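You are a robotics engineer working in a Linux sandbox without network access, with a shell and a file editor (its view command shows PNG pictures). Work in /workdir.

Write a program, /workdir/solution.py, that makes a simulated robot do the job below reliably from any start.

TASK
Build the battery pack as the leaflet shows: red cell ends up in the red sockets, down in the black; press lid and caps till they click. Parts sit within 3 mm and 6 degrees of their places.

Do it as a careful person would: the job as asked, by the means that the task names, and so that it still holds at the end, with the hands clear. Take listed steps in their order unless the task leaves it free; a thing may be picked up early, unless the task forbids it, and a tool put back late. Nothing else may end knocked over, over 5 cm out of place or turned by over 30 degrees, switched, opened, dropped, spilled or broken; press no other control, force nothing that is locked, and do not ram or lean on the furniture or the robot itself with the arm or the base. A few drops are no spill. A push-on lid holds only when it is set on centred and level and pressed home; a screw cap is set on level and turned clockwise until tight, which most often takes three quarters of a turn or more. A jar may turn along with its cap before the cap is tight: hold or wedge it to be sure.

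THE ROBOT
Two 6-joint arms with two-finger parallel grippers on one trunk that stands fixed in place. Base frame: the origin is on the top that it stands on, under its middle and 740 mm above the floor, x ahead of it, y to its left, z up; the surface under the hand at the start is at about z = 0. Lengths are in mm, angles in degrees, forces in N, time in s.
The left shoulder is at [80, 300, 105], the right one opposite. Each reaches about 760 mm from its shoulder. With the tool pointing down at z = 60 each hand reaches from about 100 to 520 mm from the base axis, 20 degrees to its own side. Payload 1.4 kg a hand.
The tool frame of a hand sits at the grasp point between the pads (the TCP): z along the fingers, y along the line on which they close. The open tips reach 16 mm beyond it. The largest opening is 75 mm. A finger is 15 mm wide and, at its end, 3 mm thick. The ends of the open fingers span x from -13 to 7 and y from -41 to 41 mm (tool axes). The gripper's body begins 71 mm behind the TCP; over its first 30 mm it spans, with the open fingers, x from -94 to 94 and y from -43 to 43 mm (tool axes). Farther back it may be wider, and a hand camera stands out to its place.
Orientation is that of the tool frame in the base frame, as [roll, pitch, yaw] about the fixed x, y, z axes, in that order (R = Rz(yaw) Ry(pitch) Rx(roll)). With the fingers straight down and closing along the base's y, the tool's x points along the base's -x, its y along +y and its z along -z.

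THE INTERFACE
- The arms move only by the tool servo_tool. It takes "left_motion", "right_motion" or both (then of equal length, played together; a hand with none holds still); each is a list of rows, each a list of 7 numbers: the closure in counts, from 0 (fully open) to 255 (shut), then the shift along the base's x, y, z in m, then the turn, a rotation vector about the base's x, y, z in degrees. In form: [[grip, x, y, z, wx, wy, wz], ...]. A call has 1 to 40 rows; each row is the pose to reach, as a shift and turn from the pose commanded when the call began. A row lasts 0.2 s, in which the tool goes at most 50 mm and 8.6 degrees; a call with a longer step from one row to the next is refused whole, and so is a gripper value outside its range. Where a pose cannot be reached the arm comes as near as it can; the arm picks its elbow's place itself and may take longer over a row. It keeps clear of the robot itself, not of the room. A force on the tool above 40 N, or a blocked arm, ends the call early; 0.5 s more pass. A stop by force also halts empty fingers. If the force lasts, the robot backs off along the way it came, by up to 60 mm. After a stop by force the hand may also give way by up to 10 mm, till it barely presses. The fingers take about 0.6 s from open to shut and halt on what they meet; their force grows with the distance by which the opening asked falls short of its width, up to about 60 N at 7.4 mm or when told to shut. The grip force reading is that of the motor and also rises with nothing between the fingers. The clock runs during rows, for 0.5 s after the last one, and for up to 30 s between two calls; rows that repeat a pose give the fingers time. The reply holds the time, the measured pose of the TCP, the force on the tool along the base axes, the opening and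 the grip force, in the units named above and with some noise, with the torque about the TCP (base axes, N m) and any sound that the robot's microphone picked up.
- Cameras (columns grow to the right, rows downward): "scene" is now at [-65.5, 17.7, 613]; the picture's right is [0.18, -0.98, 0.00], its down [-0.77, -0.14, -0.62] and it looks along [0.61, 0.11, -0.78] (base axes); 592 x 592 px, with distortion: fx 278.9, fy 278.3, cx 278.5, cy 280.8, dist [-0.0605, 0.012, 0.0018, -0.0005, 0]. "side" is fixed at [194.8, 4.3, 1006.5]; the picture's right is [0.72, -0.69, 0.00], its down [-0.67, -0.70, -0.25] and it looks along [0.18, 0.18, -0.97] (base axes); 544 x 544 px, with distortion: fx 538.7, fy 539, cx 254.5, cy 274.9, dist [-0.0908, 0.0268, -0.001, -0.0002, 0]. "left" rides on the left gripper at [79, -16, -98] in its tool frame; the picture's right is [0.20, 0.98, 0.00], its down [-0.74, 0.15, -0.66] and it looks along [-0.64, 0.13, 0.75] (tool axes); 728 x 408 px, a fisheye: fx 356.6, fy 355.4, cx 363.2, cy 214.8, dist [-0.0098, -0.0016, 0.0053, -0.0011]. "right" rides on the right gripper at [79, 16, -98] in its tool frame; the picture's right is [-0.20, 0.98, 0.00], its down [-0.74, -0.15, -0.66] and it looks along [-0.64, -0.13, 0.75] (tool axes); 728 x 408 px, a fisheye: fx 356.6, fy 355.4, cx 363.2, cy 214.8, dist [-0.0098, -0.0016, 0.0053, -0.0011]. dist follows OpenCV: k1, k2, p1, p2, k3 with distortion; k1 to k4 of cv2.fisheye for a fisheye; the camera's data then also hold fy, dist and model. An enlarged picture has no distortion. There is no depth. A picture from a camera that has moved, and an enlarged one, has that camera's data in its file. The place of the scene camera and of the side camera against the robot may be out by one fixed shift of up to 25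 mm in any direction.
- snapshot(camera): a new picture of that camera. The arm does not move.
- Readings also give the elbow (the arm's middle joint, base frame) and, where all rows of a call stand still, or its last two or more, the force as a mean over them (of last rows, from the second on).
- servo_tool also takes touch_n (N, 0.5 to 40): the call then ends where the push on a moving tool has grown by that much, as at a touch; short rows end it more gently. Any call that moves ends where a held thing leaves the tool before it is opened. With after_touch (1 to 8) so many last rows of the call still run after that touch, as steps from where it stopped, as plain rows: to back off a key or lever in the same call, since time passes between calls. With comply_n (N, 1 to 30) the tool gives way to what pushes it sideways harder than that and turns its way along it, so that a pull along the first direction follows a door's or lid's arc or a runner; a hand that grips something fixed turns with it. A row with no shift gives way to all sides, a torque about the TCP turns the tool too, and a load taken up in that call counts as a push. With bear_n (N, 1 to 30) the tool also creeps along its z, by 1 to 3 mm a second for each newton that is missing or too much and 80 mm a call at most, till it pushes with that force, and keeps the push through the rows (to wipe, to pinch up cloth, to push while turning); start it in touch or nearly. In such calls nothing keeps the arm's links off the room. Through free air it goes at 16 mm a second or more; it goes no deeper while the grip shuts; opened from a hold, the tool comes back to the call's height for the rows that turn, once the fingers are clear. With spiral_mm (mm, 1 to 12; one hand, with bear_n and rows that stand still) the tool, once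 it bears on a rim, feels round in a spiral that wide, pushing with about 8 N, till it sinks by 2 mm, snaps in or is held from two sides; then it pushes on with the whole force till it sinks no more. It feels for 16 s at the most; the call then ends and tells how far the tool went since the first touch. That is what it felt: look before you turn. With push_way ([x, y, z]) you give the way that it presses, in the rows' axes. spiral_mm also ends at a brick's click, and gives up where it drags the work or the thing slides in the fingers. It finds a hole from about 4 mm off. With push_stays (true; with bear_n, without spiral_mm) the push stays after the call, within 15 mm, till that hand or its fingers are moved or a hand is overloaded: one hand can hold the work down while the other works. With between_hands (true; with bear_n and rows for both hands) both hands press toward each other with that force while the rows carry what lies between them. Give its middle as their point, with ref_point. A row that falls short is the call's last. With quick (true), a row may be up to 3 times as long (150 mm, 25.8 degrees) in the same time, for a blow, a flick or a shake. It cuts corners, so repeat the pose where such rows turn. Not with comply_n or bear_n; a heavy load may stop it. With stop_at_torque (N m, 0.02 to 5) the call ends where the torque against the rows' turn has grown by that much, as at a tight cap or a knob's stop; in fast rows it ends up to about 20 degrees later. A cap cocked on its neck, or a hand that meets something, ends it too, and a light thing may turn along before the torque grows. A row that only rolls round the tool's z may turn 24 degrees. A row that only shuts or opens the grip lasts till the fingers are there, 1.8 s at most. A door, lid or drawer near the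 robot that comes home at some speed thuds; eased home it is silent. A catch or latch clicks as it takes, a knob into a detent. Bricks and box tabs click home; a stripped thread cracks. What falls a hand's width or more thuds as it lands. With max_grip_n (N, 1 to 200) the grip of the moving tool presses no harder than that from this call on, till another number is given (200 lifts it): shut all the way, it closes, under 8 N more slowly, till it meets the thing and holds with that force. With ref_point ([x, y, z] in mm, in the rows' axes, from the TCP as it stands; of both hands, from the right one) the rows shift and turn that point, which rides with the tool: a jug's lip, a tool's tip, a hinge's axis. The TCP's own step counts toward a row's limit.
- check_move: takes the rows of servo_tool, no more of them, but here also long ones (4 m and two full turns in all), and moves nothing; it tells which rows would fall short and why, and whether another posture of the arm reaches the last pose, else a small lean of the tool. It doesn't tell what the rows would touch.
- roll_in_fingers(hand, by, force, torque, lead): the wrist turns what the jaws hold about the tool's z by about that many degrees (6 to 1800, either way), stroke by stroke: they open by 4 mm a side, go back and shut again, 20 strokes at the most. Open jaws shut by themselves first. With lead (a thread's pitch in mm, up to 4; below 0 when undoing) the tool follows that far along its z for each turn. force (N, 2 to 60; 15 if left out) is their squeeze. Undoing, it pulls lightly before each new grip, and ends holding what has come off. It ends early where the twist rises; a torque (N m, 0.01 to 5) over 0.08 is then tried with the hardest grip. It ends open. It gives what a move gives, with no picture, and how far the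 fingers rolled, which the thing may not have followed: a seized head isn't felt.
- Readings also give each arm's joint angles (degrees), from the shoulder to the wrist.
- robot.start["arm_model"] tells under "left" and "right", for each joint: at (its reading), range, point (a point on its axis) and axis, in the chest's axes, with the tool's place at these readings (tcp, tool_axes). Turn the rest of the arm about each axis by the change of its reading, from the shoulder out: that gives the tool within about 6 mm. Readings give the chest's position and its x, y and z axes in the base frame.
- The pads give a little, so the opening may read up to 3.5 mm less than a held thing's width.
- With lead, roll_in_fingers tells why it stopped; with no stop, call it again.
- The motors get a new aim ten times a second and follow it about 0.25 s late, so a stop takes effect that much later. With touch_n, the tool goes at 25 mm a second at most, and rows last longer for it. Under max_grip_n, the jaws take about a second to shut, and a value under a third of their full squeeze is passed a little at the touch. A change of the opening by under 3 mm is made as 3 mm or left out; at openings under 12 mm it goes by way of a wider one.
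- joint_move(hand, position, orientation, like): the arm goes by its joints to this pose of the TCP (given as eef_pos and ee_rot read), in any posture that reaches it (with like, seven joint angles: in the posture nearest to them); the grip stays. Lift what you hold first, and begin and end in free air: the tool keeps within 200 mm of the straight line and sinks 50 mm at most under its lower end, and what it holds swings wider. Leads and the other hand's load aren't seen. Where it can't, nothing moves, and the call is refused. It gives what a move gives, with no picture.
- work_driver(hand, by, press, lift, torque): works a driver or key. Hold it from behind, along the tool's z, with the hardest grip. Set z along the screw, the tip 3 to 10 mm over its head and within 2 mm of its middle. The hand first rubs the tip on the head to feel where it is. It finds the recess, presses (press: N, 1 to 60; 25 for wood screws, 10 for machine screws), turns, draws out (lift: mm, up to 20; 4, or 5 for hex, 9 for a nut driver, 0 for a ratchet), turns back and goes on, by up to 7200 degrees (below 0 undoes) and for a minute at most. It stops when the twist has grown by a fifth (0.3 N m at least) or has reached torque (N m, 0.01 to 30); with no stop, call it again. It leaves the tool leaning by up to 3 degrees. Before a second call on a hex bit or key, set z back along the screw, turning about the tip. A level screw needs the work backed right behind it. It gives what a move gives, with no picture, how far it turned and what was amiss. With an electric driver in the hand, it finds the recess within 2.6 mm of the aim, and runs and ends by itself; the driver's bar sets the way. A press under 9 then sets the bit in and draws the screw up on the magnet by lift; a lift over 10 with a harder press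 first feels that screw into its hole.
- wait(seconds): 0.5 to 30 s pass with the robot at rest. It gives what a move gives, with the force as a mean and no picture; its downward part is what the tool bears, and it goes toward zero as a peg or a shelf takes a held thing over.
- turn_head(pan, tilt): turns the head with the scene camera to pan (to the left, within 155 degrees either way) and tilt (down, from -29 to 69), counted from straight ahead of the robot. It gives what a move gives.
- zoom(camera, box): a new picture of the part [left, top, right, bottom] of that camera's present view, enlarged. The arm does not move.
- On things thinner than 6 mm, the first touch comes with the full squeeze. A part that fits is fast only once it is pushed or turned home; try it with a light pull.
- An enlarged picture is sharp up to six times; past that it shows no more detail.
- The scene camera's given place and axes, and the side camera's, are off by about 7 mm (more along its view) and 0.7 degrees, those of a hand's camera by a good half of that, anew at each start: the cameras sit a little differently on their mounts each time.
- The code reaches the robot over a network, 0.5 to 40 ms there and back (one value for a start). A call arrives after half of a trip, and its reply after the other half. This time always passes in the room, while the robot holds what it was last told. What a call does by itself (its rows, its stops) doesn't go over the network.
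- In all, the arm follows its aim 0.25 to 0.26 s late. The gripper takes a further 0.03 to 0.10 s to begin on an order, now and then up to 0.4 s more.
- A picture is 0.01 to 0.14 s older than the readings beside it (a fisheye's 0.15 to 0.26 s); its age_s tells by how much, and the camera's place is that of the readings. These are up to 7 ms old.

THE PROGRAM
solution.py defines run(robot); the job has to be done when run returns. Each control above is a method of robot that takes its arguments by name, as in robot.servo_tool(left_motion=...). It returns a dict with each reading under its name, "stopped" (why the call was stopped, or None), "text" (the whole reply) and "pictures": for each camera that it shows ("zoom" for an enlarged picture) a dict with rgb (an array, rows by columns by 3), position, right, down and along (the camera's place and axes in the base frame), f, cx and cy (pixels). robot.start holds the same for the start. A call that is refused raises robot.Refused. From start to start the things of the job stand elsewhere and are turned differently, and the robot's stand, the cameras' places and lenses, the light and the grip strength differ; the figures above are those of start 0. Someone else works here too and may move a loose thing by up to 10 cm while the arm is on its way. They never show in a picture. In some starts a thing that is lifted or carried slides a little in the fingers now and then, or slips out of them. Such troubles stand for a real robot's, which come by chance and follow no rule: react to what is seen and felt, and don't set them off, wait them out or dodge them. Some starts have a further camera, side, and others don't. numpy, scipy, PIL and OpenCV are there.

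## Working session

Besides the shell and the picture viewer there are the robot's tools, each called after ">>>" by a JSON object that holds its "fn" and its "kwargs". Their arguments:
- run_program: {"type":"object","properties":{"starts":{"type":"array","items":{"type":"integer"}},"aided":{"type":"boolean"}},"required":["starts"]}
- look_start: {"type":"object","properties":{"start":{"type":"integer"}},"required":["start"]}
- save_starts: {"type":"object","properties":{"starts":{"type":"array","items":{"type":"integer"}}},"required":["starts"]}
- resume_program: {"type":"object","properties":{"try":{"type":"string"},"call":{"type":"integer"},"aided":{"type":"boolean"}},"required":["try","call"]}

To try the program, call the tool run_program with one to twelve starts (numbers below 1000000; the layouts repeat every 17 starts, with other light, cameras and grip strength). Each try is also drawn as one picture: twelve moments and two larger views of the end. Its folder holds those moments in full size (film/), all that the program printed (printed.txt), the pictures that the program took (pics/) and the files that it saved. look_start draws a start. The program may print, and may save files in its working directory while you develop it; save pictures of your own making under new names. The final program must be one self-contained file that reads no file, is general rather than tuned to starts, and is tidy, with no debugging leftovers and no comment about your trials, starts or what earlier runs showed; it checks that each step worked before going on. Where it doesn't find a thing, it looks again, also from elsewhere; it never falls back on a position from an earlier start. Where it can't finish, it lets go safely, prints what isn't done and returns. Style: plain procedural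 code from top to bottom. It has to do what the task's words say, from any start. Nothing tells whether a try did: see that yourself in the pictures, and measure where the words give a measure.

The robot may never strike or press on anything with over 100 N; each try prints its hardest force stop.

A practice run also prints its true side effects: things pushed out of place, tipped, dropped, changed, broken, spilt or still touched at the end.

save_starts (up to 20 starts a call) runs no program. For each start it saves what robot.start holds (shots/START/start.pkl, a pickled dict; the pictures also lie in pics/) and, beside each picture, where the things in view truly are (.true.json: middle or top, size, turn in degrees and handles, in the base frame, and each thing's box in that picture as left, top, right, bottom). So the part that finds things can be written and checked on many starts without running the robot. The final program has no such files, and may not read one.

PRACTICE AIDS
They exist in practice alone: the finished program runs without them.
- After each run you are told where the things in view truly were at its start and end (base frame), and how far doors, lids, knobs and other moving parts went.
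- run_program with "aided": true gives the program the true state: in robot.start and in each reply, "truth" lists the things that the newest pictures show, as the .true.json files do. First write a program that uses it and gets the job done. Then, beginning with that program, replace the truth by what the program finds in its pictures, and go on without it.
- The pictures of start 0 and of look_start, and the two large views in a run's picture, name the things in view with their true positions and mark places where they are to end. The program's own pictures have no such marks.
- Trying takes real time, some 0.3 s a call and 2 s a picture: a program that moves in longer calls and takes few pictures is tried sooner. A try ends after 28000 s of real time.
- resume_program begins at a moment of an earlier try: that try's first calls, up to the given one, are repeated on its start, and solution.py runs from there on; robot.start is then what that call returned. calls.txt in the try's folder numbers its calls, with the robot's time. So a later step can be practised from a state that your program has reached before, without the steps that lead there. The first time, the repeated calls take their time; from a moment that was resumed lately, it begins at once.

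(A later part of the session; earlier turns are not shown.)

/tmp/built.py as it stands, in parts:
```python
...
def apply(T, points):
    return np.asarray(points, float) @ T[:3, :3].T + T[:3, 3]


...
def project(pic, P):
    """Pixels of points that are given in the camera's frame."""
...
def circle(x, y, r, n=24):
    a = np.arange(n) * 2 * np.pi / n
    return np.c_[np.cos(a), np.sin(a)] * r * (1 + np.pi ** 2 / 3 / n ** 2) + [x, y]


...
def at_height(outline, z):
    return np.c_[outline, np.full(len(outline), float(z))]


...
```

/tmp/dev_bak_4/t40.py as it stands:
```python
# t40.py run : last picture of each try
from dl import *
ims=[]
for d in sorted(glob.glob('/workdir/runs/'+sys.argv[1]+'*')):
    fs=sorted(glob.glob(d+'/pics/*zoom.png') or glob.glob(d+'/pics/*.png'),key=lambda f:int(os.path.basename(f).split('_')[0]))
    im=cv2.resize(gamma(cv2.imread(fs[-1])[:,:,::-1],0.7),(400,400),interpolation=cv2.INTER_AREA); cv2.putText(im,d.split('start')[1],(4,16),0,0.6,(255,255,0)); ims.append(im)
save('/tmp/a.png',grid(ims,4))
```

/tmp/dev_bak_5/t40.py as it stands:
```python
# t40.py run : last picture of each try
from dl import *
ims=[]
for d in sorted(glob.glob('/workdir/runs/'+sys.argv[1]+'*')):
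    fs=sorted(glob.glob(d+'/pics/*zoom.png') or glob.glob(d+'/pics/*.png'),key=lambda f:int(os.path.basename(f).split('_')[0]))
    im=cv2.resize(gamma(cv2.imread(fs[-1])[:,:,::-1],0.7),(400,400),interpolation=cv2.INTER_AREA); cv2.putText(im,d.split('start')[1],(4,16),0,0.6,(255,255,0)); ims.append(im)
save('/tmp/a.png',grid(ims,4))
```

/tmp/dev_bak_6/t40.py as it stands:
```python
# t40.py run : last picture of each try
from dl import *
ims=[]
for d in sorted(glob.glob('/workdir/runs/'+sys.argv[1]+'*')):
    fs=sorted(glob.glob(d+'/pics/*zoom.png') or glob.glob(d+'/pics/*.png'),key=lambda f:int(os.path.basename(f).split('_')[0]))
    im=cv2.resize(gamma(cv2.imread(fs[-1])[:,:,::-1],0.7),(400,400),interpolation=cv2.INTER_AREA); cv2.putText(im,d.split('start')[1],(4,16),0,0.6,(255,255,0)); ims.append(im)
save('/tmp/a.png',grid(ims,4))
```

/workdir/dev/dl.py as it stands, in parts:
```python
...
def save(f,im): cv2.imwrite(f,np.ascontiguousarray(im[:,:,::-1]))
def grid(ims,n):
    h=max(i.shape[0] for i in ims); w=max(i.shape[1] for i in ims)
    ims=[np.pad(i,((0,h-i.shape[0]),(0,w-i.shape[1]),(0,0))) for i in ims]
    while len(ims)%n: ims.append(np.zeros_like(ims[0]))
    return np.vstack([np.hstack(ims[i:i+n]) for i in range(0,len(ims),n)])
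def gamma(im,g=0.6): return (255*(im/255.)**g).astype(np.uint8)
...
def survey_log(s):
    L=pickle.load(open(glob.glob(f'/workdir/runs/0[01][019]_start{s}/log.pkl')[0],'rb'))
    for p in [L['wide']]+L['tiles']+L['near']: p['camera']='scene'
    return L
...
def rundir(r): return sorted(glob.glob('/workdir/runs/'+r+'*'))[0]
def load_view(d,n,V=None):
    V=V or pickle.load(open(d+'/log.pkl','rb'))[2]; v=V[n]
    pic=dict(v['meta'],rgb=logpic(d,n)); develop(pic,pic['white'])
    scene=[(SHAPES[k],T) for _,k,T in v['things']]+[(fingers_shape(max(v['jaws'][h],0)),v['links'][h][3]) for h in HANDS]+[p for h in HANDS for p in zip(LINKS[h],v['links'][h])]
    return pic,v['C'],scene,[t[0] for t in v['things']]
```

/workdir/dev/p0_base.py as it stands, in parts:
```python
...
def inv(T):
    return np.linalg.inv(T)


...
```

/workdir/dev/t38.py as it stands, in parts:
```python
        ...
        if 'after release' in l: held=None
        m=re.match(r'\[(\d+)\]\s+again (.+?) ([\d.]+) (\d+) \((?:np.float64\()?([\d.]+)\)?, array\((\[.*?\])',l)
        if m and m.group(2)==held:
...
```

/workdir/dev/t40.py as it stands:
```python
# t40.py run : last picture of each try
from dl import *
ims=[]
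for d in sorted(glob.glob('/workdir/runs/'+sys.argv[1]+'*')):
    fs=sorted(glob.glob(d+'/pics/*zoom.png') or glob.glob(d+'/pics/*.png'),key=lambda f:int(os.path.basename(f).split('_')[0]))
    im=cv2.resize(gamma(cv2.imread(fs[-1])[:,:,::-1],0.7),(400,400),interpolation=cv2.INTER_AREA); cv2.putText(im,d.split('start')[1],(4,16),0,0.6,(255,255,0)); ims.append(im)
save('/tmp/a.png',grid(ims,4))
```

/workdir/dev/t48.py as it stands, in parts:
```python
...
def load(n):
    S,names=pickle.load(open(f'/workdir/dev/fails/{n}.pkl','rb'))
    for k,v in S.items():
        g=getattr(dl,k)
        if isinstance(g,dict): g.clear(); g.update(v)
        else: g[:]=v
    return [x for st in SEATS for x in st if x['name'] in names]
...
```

```bash
cd /workdir/dev; python build.py; for s in 618:870:925 624:875:925 669:800:850; do IFS=: read a b c <<< "$s"; echo "=== $a"; awk -v b=$b -v c=$c '{ if (match($0,/^\[[0-9]+\]/)) n=substr($0,2,RLENGTH-2)+0; if (n>=b && n<=c) print }' ../runs/047_start$a/trace.txt | grep -E "black_cap|lower|MOVE" | grep -v guess | sed -E 's/np.float64//g; s/array//g; s/ +/ /g' | cut -c1-170; done
```

```text
2683 lines; over 130: 0
=== 618
[875] plan black_cap rounds 577 moves 1 cost 5.3 [0.0, 5.3]
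[875] MOVE right black_cap right [ 481.19 -223.4 20.24] -> black cap at (-107, 18) [258.1 30. 36.92] tilt 30 60 grasp [-11.4 -0.03 9.11]
[878] again black_cap 0.46 3 ((0.53), ([ 2.44, -0.13, -0.3 , -0.11, -3.13, -0. ]))
[878] sight black_cap share 0.46 count 28 surprise 3 spread 1.8 [ 0.38 -0.08 -0.83 -0.02 -0.05 -0. ]
[878] again black_cap 0.47 3 ((0.53), ([ 4.66, -0.37, 0.09, 0.4 , -10.48, -0. ]))
[878] sight black_cap share 0.47 count 29 surprise 3 spread 1.8 [ 0.46 -0.07 -0.79 0.02 -0.13 -0. ]
[883] again black_cap 0.45 3 ((0.48), ([-1.33, -0.02, -0.92, -0.21, -0. , -0. ]))
[883] sight black_cap share 0.45 count 28 surprise 3 spread 1.8 [-0.75 -0.04 -0.85 -0.28 -0.18 -0. ]
[883] again black_cap 0.45 3 ((0.46), ([-1.17, -0.03, -0.93, -0.22, 0.27, -0. ]))
[883] sight black_cap share 0.45 count 27 surprise 3 spread 1.8 [-0.8 -0.03 -0.85 -0.27 -0.18 -0. ]
[889] again black_cap 0.47 2 ((0.47), ([ 0.04, -0.06, -0.9 , -0.06, 0.91, -0. ]))
[889] sight black_cap share 0.47 count 26 surprise 2 spread 1.8 [ 0.28 -0.07 -0.79 -0.06 -0.05 -0. ]
[889] again black_cap 0.44 2 ((0.43), ([ 0.11, -0.06, -0.89, -0.13, 0.89, -0. ]))
[889] sight black_cap share 0.44 count 27 surprise 2 spread 1.8 [ 0.23 -0.06 -0.79 -0.11 -0.1 -0. ]
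[891] before lowering black_cap [0.82 0.28 0.55 0.51 0.87 0.51]
[892] lower 3.0 left 5.9 [-0.9 -2.5 0.5]
[893] lower -1.0 left 1.1 [ 0.2 -1. 2.3]
[897] again black_cap 0.36 4 ((0.4), ([ 8.71, -0.32, -1.23, -2.74, 0.33, -0. ]))
[897] sight black_cap share 0.36 count 41 surprise 4 spread 2.3 [ 5.08 -0.23 -0.39 -0.86 0.14 -0. ]
[897] absent? black_cap 0.88 0.24
[897] after release black_cap None 0.0
[898] after release black_cap None 0.0
[901] again black_cap 0.32 2 ((0.39), ([-6.75, -0.59, 6.4 , -5.25, 7.5 , -0. ]))
[901] sight black_cap share 0.32 count 27 surprise 2 spread 3.0 [-0.38 -0.92 1.33 -0.14 0.64 -0. ]
[901] absent? black_cap 1.0 0.6
[902] again black_cap 0.35 1 ((0.66), ([-9.1 , 0.36, -1.81, 7.49, -7.57, 0. ]))
[902] sight black_cap share 0.66 count 16 surprise 17 spread 6.7 [-9.1 0.36 -1.81 7.49 -7.57 0. ]
[902] inspected black_cap right True
[902] after release black_cap True 1.74
[902] plan black_cap rounds 293 moves 1 cost 6.2 [4.2, 2.0]
[902] MOVE right black_cap None [250.83 27.55 32.81] -> black cap at (-107, 18) [258.06 30.1 36.9 ] tilt 14 10 grasp [ 2.17 0. 15.31]
[907] again black_cap 0.27 10 ((0.3), ([-0.21, -5.52, 0.12, 0.06, -0.25, 0. ]))
[907] rest? black_cap 0.27 False
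[907] sight black_cap share 0.27 count 18 surprise 10 spread 3.6 [-0.78 -2.71 -3.56 -0.45 -0.26 -0. ]
[907] absent? black_cap 0.88 0.81
[907] again black_cap 0.27 10 ((0.3), ([-0.21, -5.52, 0.12, 0.06, -0.25, 0. ]))
[907] rest? black_cap 0.27 False
[907] sight black_cap share 0.27 count 18 surprise 10 spread 3.6 [-0.78 -2.71 -3.56 -0.45 -0.26 -0. ]
[907] absent? black_cap 0.88 0.81
[909] again black_cap 0.3 16 ((0.19), ([-0.4 , -4.93, -0.88, -0.24, 1.83, 0. ]))
[909] rest? black_cap 0.3 False
[909] sight black_cap share 0.30 count 23 surprise 16 spread 3.4 [-1.1 -3.19 -1.77 1.08 1.53 0. ]
[909] absent? black_cap 0.87 0.68
[909] again black_cap 0.3 16 ((0.19), ([-0.4 , -4.93, -0.88, -0.24, 1.83, 0. ]))
[909] rest? black_cap 0.3 False
[909] sight black_cap share 0.30 count 23 surprise 16 spread 3.4 [-1.1 -3.19 -1.77 1.08 1.53 0. ]
[909] absent? black_cap 0.87 0.68
[911] again black_cap 0.31 9 ((0.27), ([-0.98, -6.76, -0.69, -0.12, 1.04, 0. ]))
[911] rest? black_cap 0.31 0.66
[911] sight black_cap share 0.63 count 29 surprise 2 spread 3.3 [ 1.67 2.11 -2.84 -6.52 -1.35 -0. ]
[911] not seen or not workable black_cap True True 25.192315288019742 133.362256171544
[912] forget black_cap [255.62 32.06 28.54]
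=== 624
[875] plan black_cap rounds 288 moves 1 cost 3.0 [0.0, 3.0]
[875] MOVE left black_cap left [163.43 -44.92 20.21] -> black cap at (-107, 18) [287.85 58.07 36.88] tilt 138 50 grasp [ 8.68 0.03 11.31]
[879] again black_cap 0.28 1 ((0.34), ([-1.49, 0.13, -1.06, 0.7 , 7.35, 0. ]))
[879] sight black_cap share 0.28 count 16 surprise 1 spread 1.7 [ 0.16 -0.1 -1.01 -0.1 -0.45 -0. ]
[885] sight black_cap share 0.48 count 22 surprise 5 spread 6.0 [ 2.09 -2.74 -5.86 0.01 -0.37 0. ]
[891] sight black_cap share 0.42 count 19 surprise 2 spread 6.1 [ 0.55 0.64 0.84 0.45 -0.09 0. ]
[895] before lowering black_cap [0.61 0.31 0.83 0.51 0.97 0.51]
[896] lower 3.0 left 8.5 [-0.6 0.3 4. ]
[897] lower -1.0 left 2.7 [-0.1 -0.4 1.5]
[898] lower -5.0 left 0.8 [-2.1 1.8 4.2]
[902] again black_cap 0.38 2 ((0.24), ([ 8.92, -2.94, -1.81, -0.39, 3.25, 0. ]))
[902] sight black_cap share 0.38 count 26 surprise 2 spread 2.6 [-1.81 -0.05 -1.99 -0.08 0.69 0. ]
[902] absent? black_cap 0.65 0.63
[902] after release black_cap None 0.0
[903] again black_cap 0.45 2 ((0.64), ([ -5.23, 8.93, 1.24, -1.45, -15.9 , 0. ]))
[903] sight black_cap share 0.64 count 19 surprise 24 spread 6.3 [ -5.23 8.93 1.24 -1.45 -15.9 0. ]
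[903] after release black_cap True 1.56
[905] again black_cap 0.23 25 ((0.34), ([ 7.92, -0.75, -6.16, 1.03, 2.51, 0. ]))
[905] sight black_cap share 0.23 count 20 surprise 25 spread 3.9 [ 3.24 -4.33 -9.04 -0.96 0.21 -0. ]
[905] absent? black_cap 0.99 0.72
[905] again black_cap 0.23 25 ((0.33), ([ 7.71, -1.56, -6.52, 1. , -0.65, -0. ]))
[905] sight black_cap share 0.23 count 17 surprise 25 spread 3.9 [ 3.33 -4.25 -8.68 -0.8 0.2 -0. ]
[905] absent? black_cap 0.99 0.72
[906] sight black_cap share 0.57 count 21 surprise 8 spread 6.7 [-0.63 2.49 5.01 -1.85 -4.66 0. ]
[906] inspected black_cap left True
[906] after release black_cap True 1.64
[906] plan black_cap rounds 297 moves 1 cost 6.4 [4.6, 1.8]
[906] MOVE right black_cap None [280.75 55.55 33.68] -> black cap at (-107, 18) [287.87 58.09 36.89] tilt 21 20 grasp [ 4.28 0. 14.75]
[915] again black_cap 0.19 7 ((0.2), ([ 1.96, -1.43, 0.12, -0.16, 0.15, -0. ]))
[915] rest? black_cap 0.19 False
[915] sight black_cap share 0.19 count 15 surprise 7 spread 3.1 [ 1.21 -1.1 2.35 0.16 1.73 -0. ]
[915] absent? black_cap 0.97 0.73
[917] again black_cap 0.18 8 ((0.3), ([ 1.67, -1.94, -0.86, 0.18, 0.02, 0. ]))
[917] rest? black_cap 0.18 False
[917] sight black_cap share 0.18 count 20 surprise 8 spread 3.0 [ 0.95 -1.4 0.95 0.56 1.97 0. ]
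[917] absent? black_cap 0.98 0.7
[917] again black_cap 0.23 7 ((0.24), ([ 1.54, -2.23, -1.1 , -0.25, 0.05, 0. ]))
[917] rest? black_cap 0.23 0.62
[917] sight black_cap share 0.64 count 36 surprise 5 spread 3.0 [ 1.27 3.04 -6.49 -6.54 -0.86 -0. ]
[917] not seen or not workable black_cap True True 25.365174922145073 125.72511674901173
[918] plan black_cap rounds 36 moves 2 cost 18.3 [5.8, 1.6, 2.5, 3.4]
[918] MOVE left holder None [395.02 40.93 0.2 ] slide [-60.1 -60.1 0. ] tilt 25
=== 669
[801] sight black_cap share 1.00 count 52 surprise 1 spread 1.8 [ 1.37 -0.13 0.06 -0.07 -0.42 -0. ]
[801] capsense black_cap 0.12 0.35
[803] sight black_cap share 1.00 count 54 surprise 1 spread 1.6 [ 0.91 0.11 0.23 0.01 -0.48 0. ]
[803] capsense black_cap 0.15 0.4
[803] before touching black_cap
[809] plan black_cap rounds 577 moves 1 cost 5.4 [0.0, 5.4]
[809] MOVE right black_cap right [ 484.92 -221.62 19.88] -> black cap at (-107, 18) [259.84 31.53 36.84] tilt 31 60 grasp [-10.24 -0.04 9.64]
[812] sight black_cap share 0.57 count 27 surprise 3 spread 1.6 [-0.64 0.35 -0.22 1.16 -1.05 -0. ]
[812] sight black_cap share 0.59 count 28 surprise 3 spread 1.6 [-0.74 0.35 -0.21 1.16 -1.1 -0. ]
[817] again black_cap 0.45 2 ((0.48), ([ 0.52, 0.34, 0.15, 0.12, -3.65, -0. ]))
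[817] sight black_cap share 0.45 count 37 surprise 2 spread 1.6 [-0.44 0.36 -0.28 0.58 -0.79 -0. ]
[817] again black_cap 0.44 2 ((0.54), ([ 1.7 , 0.05, 0.54, -0.22, -6.46, -0. ]))
[817] sight black_cap share 0.44 count 37 surprise 2 spread 1.6 [-0.73 0.35 -0.32 0.61 -0.24 -0. ]
[820] again black_cap 0.53 2 ((0.53), ([-0.59, 0.33, 0.09, 0.33, -3.85, -0. ]))
[820] sight black_cap share 0.53 count 32 surprise 2 spread 1.6 [-0.65 0.21 -0.11 0.99 -0.65 -0. ]
[820] again black_cap 0.47 2 ((0.54), ([-0.85, 0.37, 0.05, 0.21, -4.08, -0. ]))
[820] sight black_cap share 0.47 count 34 surprise 2 spread 1.6 [-1.88 0.34 -0.39 0.85 -0.57 -0. ]
[822] before lowering black_cap [0.8 0.28 0.56 0.51 0.87 0.51]
[823] lower 3.0 left 4.4 [-0.6 -4.3 -1.1]
[824] lower -1.5 left 1.0 [0.3 0.2 1.7]
[828] again black_cap 0.27 9 ((0.39), ([ 6.32, -0.3 , -2.54, -5.66, -3.6 , -0. ]))
[828] sight black_cap share 0.27 count 41 surprise 9 spread 2.1 [ 2.99 0.16 -1.92 -3.47 0.68 -0. ]
[828] absent? black_cap 1.0 0.5
[828] again black_cap 0.28 9 ((0.42), ([ 7.54, -0.51, -3.8 , -5.81, -1.32, -0. ]))
[828] sight black_cap share 0.28 count 40 surprise 9 spread 2.1 [ 3.01 0.19 -1.75 -3.55 0.63 -0. ]
[828] absent? black_cap 1.0 0.5
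[828] after release black_cap None 0.0
[829] after release black_cap None 0.0
[835] again black_cap 0.37 1 ((0.43), ([-9.84, 6.53, -1.04, -5.44, -3.81, 0. ]))
[835] sight black_cap share 0.37 count 29 surprise 1 spread 2.9 [ 1.7 -0.76 -2. 1.08 -0.43 0. ]
[835] absent? black_cap 1.0 0.8
[835] again black_cap 0.36 1 ((0.63), ([ -9.7 , 4.02, -2.61, 8.53, -13.1 , 0. ]))
[835] sight black_cap share 0.63 count 20 surprise 25 spread 2.9 [ -9.7 4.02 -2.61 8.53 -13.1 0. ]
[835] inspected black_cap left True
[835] after release black_cap True 1.95
[835] plan black_cap rounds 293 moves 1 cost 6.2 [4.2, 2.0]
[835] MOVE right black_cap None [251.52 33.84 32.26] -> black cap at (-107, 18) [259.79 31.53 36.86] tilt 15 10 grasp [ 2.17 0. 15.31]
[841] again black_cap 0.43 7 ((0.64), ([-7.08, -5.87, 4.88, 7.69, 0.81, -0. ]))
[841] rest? black_cap 0.64 False
[841] sight black_cap share 0.64 count 20 surprise 8 spread 3.4 [-7.08 -5.87 4.88 7.69 0.81 -0. ]
[841] capsense black_cap 0.25 0.53
[843] again black_cap 0.54 2 ((0.63), ([-0. , 0.81, 0.06, 2.14, -0.44, -0. ]))
[843] rest? black_cap 0.54 False
[843] sight black_cap share 0.54 count 22 surprise 2 spread 2.6 [ 1.05 -0.08 -2.78 -0.7 -0.27 -0. ]
[843] capsense black_cap 0.24 0.6
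[845] again black_cap 0.51 2 ((0.59), ([ 1. , 0.05, -1.51, 3.18, 0.98, -0. ]))
[845] rest? black_cap 0.51 0.68
[845] sight black_cap share 0.63 count 36 surprise 1 spread 2.1 [-0.99 -0.51 -1.42 -8.9 2.23 -0. ]
[845] not seen or not workable black_cap True True 23.7688060077593 95.87612075729727
[846] forget black_cap [259.84 32.13 32.3 ]
```

```bash
cd /workdir/dev; OMP_NUM_THREADS=1 python t40.py 046; cp /tmp/a.png /tmp/b.png
```

```text
(no output)
```

```bash
cd /workdir/dev; cat > t60.py <<'E'
# t60.py run:call ... : crops round the black cap's seat in the pictures of these calls, with the seat's outline
from dl import *
ims=[]
for a in sys.argv[1:]:
    r,ns=a.split(':'); d=rundir(r); V=pickle.load(open(d+'/log.pkl','rb'))[2]
    for n in map(int,ns.split(',')):
        if n not in V: print('no view',r,n); continue
        pic,C,scene,names=load_view(d,n,V)
        H=scene[names.index('holder')][1]; seat=[s for st in SEATS for s in st if s['kind']=='black_cap'][0]
        T=H@seat['T']; P=apply(inv(C),T[:3,3]); px=project(pic,P); h=int(32*pic['f']/np.linalg.norm(P)); s=160/h
        M=np.array([[s,0,160-s*px[0]],[0,s,160-s*px[1]]]); im=cv2.warpAffine(gamma(pic['rgb'],0.5),M,(320,320),flags=cv2.INTER_CUBIC)
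        for z in (-11,11):
            for u in project(pic,apply(inv(C)@T,at_height(circle(0,0,8),z)))[::1]:
                x,y=(M@np.r_[u,1]).round().astype(int); cv2.circle(im,(int(x),int(y)),1,(0,255,255),-1)
        cv2.putText(im,f"{r[-3:]} {n} {pic['camera']}",(4,16),0,0.55,(255,0,0),2); ims.append(im)
save('/tmp/a.png',grid(ims,5))
E
OMP_NUM_THREADS=1 python t60.py 047_start618:889,897,898,902,911 047_start624:891,902,903,906,917 047_start669:820,828,829,835,845
```

```text
(no output)
```

View /tmp/b.png

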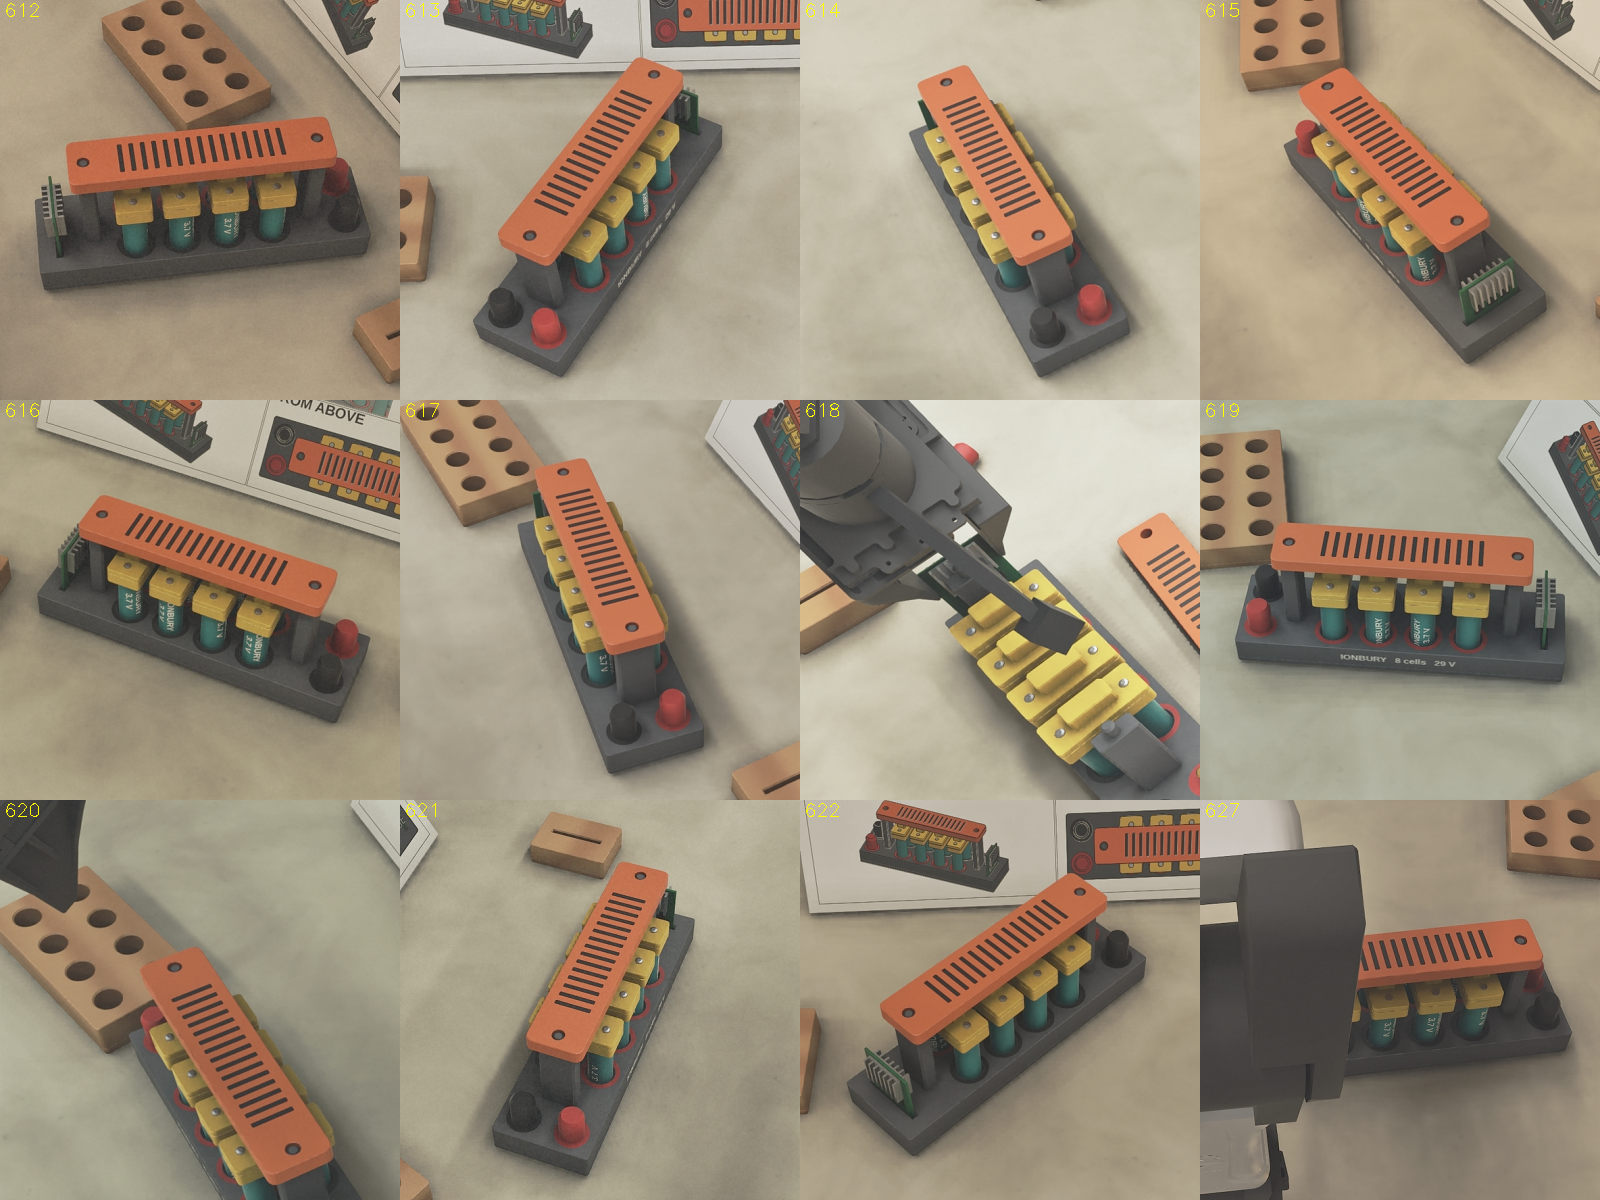

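View /tmp/a.png

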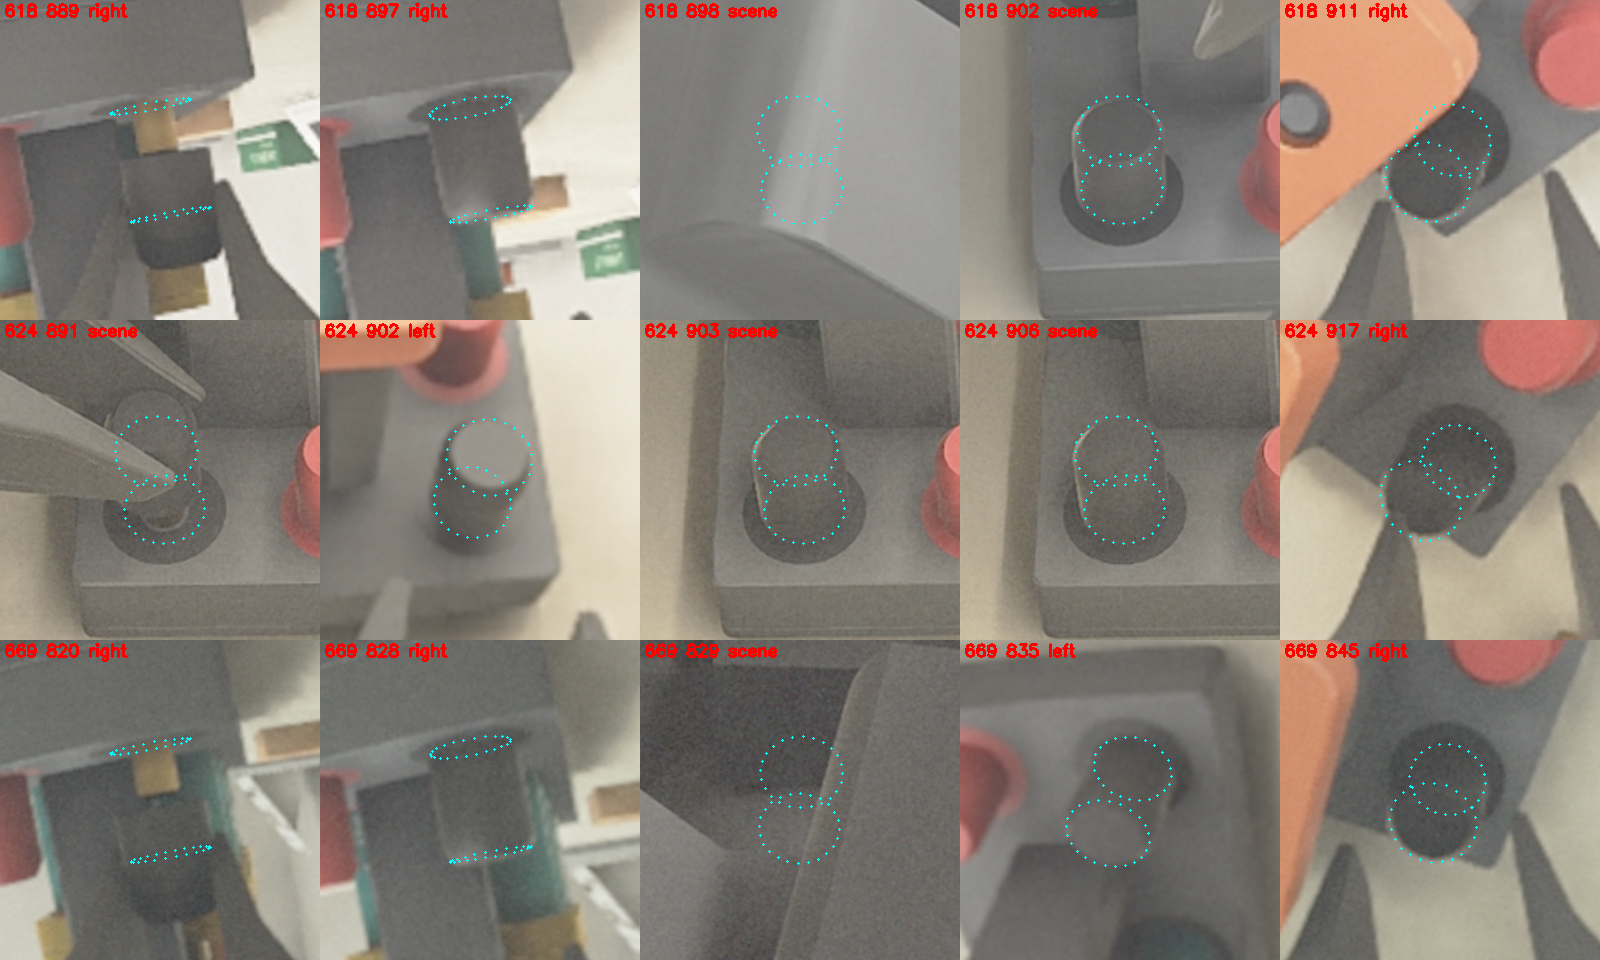

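```bash
cd /workdir/dev; sed -n 1,172p p2_shapes.py | grep -nE "brass|terminal|PAINT|COLOURS|black|def " ; grep -n -A12 "^PAINTS\|^COLOURS" p2_shapes.py p3_fit.py | head -60; grep -n -A14 "def develop\|def tints\|def likeness\|def sample" p3_fit.py p2_shapes.py | head -80
```

```text
4:PAINTS = ("table", "grey", "black", "red", "teal", "yellow", "orange", "green", "silver", "gold", "wood",
6:PAINT = {name: i for i, name in enumerate(PAINTS)}
9:def solid(paint, points, mark=False):
25:    return dict(paint=PAINT[paint], mark=mark, points=points[hull.vertices], edges=np.array(edges), faces=faces,
29:def circle(x, y, r, n=24):
34:def oblong(x, y, length, width, r=0.0):
40:def at_height(outline, z):
44:def prism(paint, outline, low, high, frame=np.eye(4), mark=False):
48:def mark(paint, outline, z, frame=np.eye(4)):
54:def lathe(paint, profile, x=0.0, y=0.0):
58:def box(paint, x, y, z, r=0.0):
62:def rod(paint, a, b, r):
68:def shape(solids):
80:def holder_shape():
81:    s = [prism("grey", oblong(0, 0, 247.8, 71.8, 3), 3, DECK), mark("black", oblong(SLOT_X, 0, 5, 47.5), DECK + 0.02)]
83:        s += [mark("red", circle(x, -ROW_Y, 14.5), DECK + 0.02), mark("black", circle(x, -ROW_Y, 10.75), DECK + 0.05),
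84:              mark("black", circle(x, ROW_Y, 14.5), DECK + 0.02)]
85:    for side, paint in ((-1, "red"), (1, "black")):
93:def cell_shape():
99:def bridge_shape():
104:def board_shape():
111:        s += [prism("black", oblong(y, 26.8, 8, 7.4), side * 1.2, side * 2, face, True) for y in (-11, 0, 11)]
115:def lid_shape():
118:    s += [mark("black", circle(x, 0, 4.5), z) for x in (-PEG_X, PEG_X) for z in (-0.02, 10.02)]
122:def cap_shape(paint):
127:def leaflet_shape():
132:         mark("black", oblong(100, 48, 181, 54), 1.06, face), mark("orange", oblong(101, 48, 134, 29), 1.09, face),
141:    lid=lid_shape(), red_cap=cap_shape("red"), black_cap=cap_shape("black"),
142:    stand=shape([prism("wood", oblong(0, 0, 50, 70, 2), 0, 20), mark("black", oblong(0, 0, 3.8, 46.7), 20.02)]),
147:def fingers_shape(opening):
157:def link_shapes(hand):
p2_shapes.py:4:PAINTS = ("table", "grey", "black", "red", "teal", "yellow", "orange", "green", "silver", "gold", "wood",
p2_shapes.py-5-          "grip", "white", "ink", "any")
p2_shapes.py-6-PAINT = {name: i for i, name in enumerate(PAINTS)}
p2_shapes.py-7-
p2_shapes.py-8-
p2_shapes.py-9-def solid(paint, points, mark=False):
p2_shapes.py-10-    """A convex solid with its faces and with points along its edges. A mark is a print or a hole, for the eye only."""
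p2_shapes.py-11-    points = np.asarray(points, float)
p2_shapes.py-12-    hull = ConvexHull(points)
p2_shapes.py-13-    faces = hull.equations
p2_shapes.py-14-    edges = []
p2_shapes.py-15-    for i, corners in enumerate(hull.simplices):
p2_shapes.py-16-        for k, j in enumerate(hull.neighbors[i]):
--
p3_fit.py:6:COLOURS = np.array([
p3_fit.py-7-    [-0.03, 0.0, 0.0, 0.22, 0.035, 0.06],
p3_fit.py-8-    [-0.88, -0.06, -0.20, 0.30, 0.045, 0.08],
p3_fit.py-9-    [-1.35, -0.06, -0.20, 0.30, 0.06, 0.09],
p3_fit.py-10-    [-0.75, 0.84, 0.30, 0.32, 0.19, 0.13],
p3_fit.py-11-    [-0.83, -0.55, -0.37, 0.32, 0.20, 0.11],
p3_fit.py-12-    [-0.37, 0.16, 0.71, 0.32, 0.07, 0.20],
p3_fit.py-13-    [-0.40, 0.59, 0.45, 0.30, 0.13, 0.14],
p3_fit.py-14-    [-0.85, -0.60, -0.08, 0.35, 0.20, 0.09],
p3_fit.py-15-    [-0.35, -0.03, -0.14, 0.50, 0.04, 0.07],
p3_fit.py-16-    [-0.40, 0.09, 0.38, 0.50, 0.09, 0.18],
p3_fit.py-17-    [-0.32, 0.26, 0.28, 0.32, 0.08, 0.09],
p3_fit.py-18-    [-1.20, -0.05, -0.18, 0.35, 0.06, 0.10],
p3_fit.py:25:def tints(rgb):
p3_fit.py-26-    return np.log(np.asarray(rgb, np.float32) + 6) @ TINTS
p3_fit.py-27-
p3_fit.py-28-
p3_fit.py:29:def likeness(colours, paint):
p3_fit.py-30-    """How well colours go with the given paints, from 0 to 1."""
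p3_fit.py-31-    c = COLOURS[paint]
p3_fit.py-32-    return np.exp(-0.25 * np.sum(((colours - c[..., :3]) / c[..., 3:]) ** 2, -1))
p3_fit.py-33-
p3_fit.py-34-
p3_fit.py:35:def sample(image, pixels):
p3_fit.py-36-    p = pixels.reshape(pixels.shape[0], -1, 2).astype(np.float32)
p3_fit.py-37-    out = cv2.remap(image, p[..., 0], p[..., 1], cv2.INTER_LINEAR, borderMode=cv2.BORDER_REPLICATE)
p3_fit.py-38-    return out.reshape(pixels.shape[:-1] + image.shape[2:])
p3_fit.py-39-
p3_fit.py-40-
p3_fit.py-41-def in_picture(pic, pixels, border=4):
p3_fit.py-42-    h, w = pic["rgb"].shape[:2]
p3_fit.py-43-    ok = np.all((pixels > border) & (pixels < [w - 1 - border, h - 1 - border]), -1)
p3_fit.py-44-    if pic.get("model") == "fisheye":
p3_fit.py-45-        ok &= np.hypot(pixels[..., 0] - w / 2, pixels[..., 1] - h / 2) < 0.5 * w - border
p3_fit.py-46-    return ok
p3_fit.py-47-
p3_fit.py-48-
p3_fit.py-49-def cast(scene, origin, directions):
--
p3_fit.py:80:def develop(pic, white):
p3_fit.py-81-    """Adds to a picture its colours relative to that of the bench top."""
p3_fit.py-82-    pic["fine"] = cv2.GaussianBlur(pic["rgb"].astype(np.float32), (0, 0), 0.7)
p3_fit.py-83-    pic["white"], pic["colours"] = white, tints(pic["fine"]) - white.astype(np.float32)
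p3_fit.py-84-    return pic
p3_fit.py-85-
p3_fit.py-86-
p3_fit.py-87-def visible_edges(pic, C, scene, movers, most=500):
p3_fit.py-88-    """Points on the movers' edges that the camera should see, with the paint on either side."""
p3_fit.py-89-    eye, view, found = C[:3, 3], inv(C), []
p3_fit.py-90-    for number in movers:
p3_fit.py-91-        form, T = scene[number]
p3_fit.py-92-        e = form["edges"]
p3_fit.py-93-        to_eye = apply(inv(T), eye) - e[:, :3]
p3_fit.py-94-        a, b = np.sum(e[:, 6:9] * to_eye, 1) > 0, np.sum(e[:, 9:12] * to_eye, 1) > 0
```

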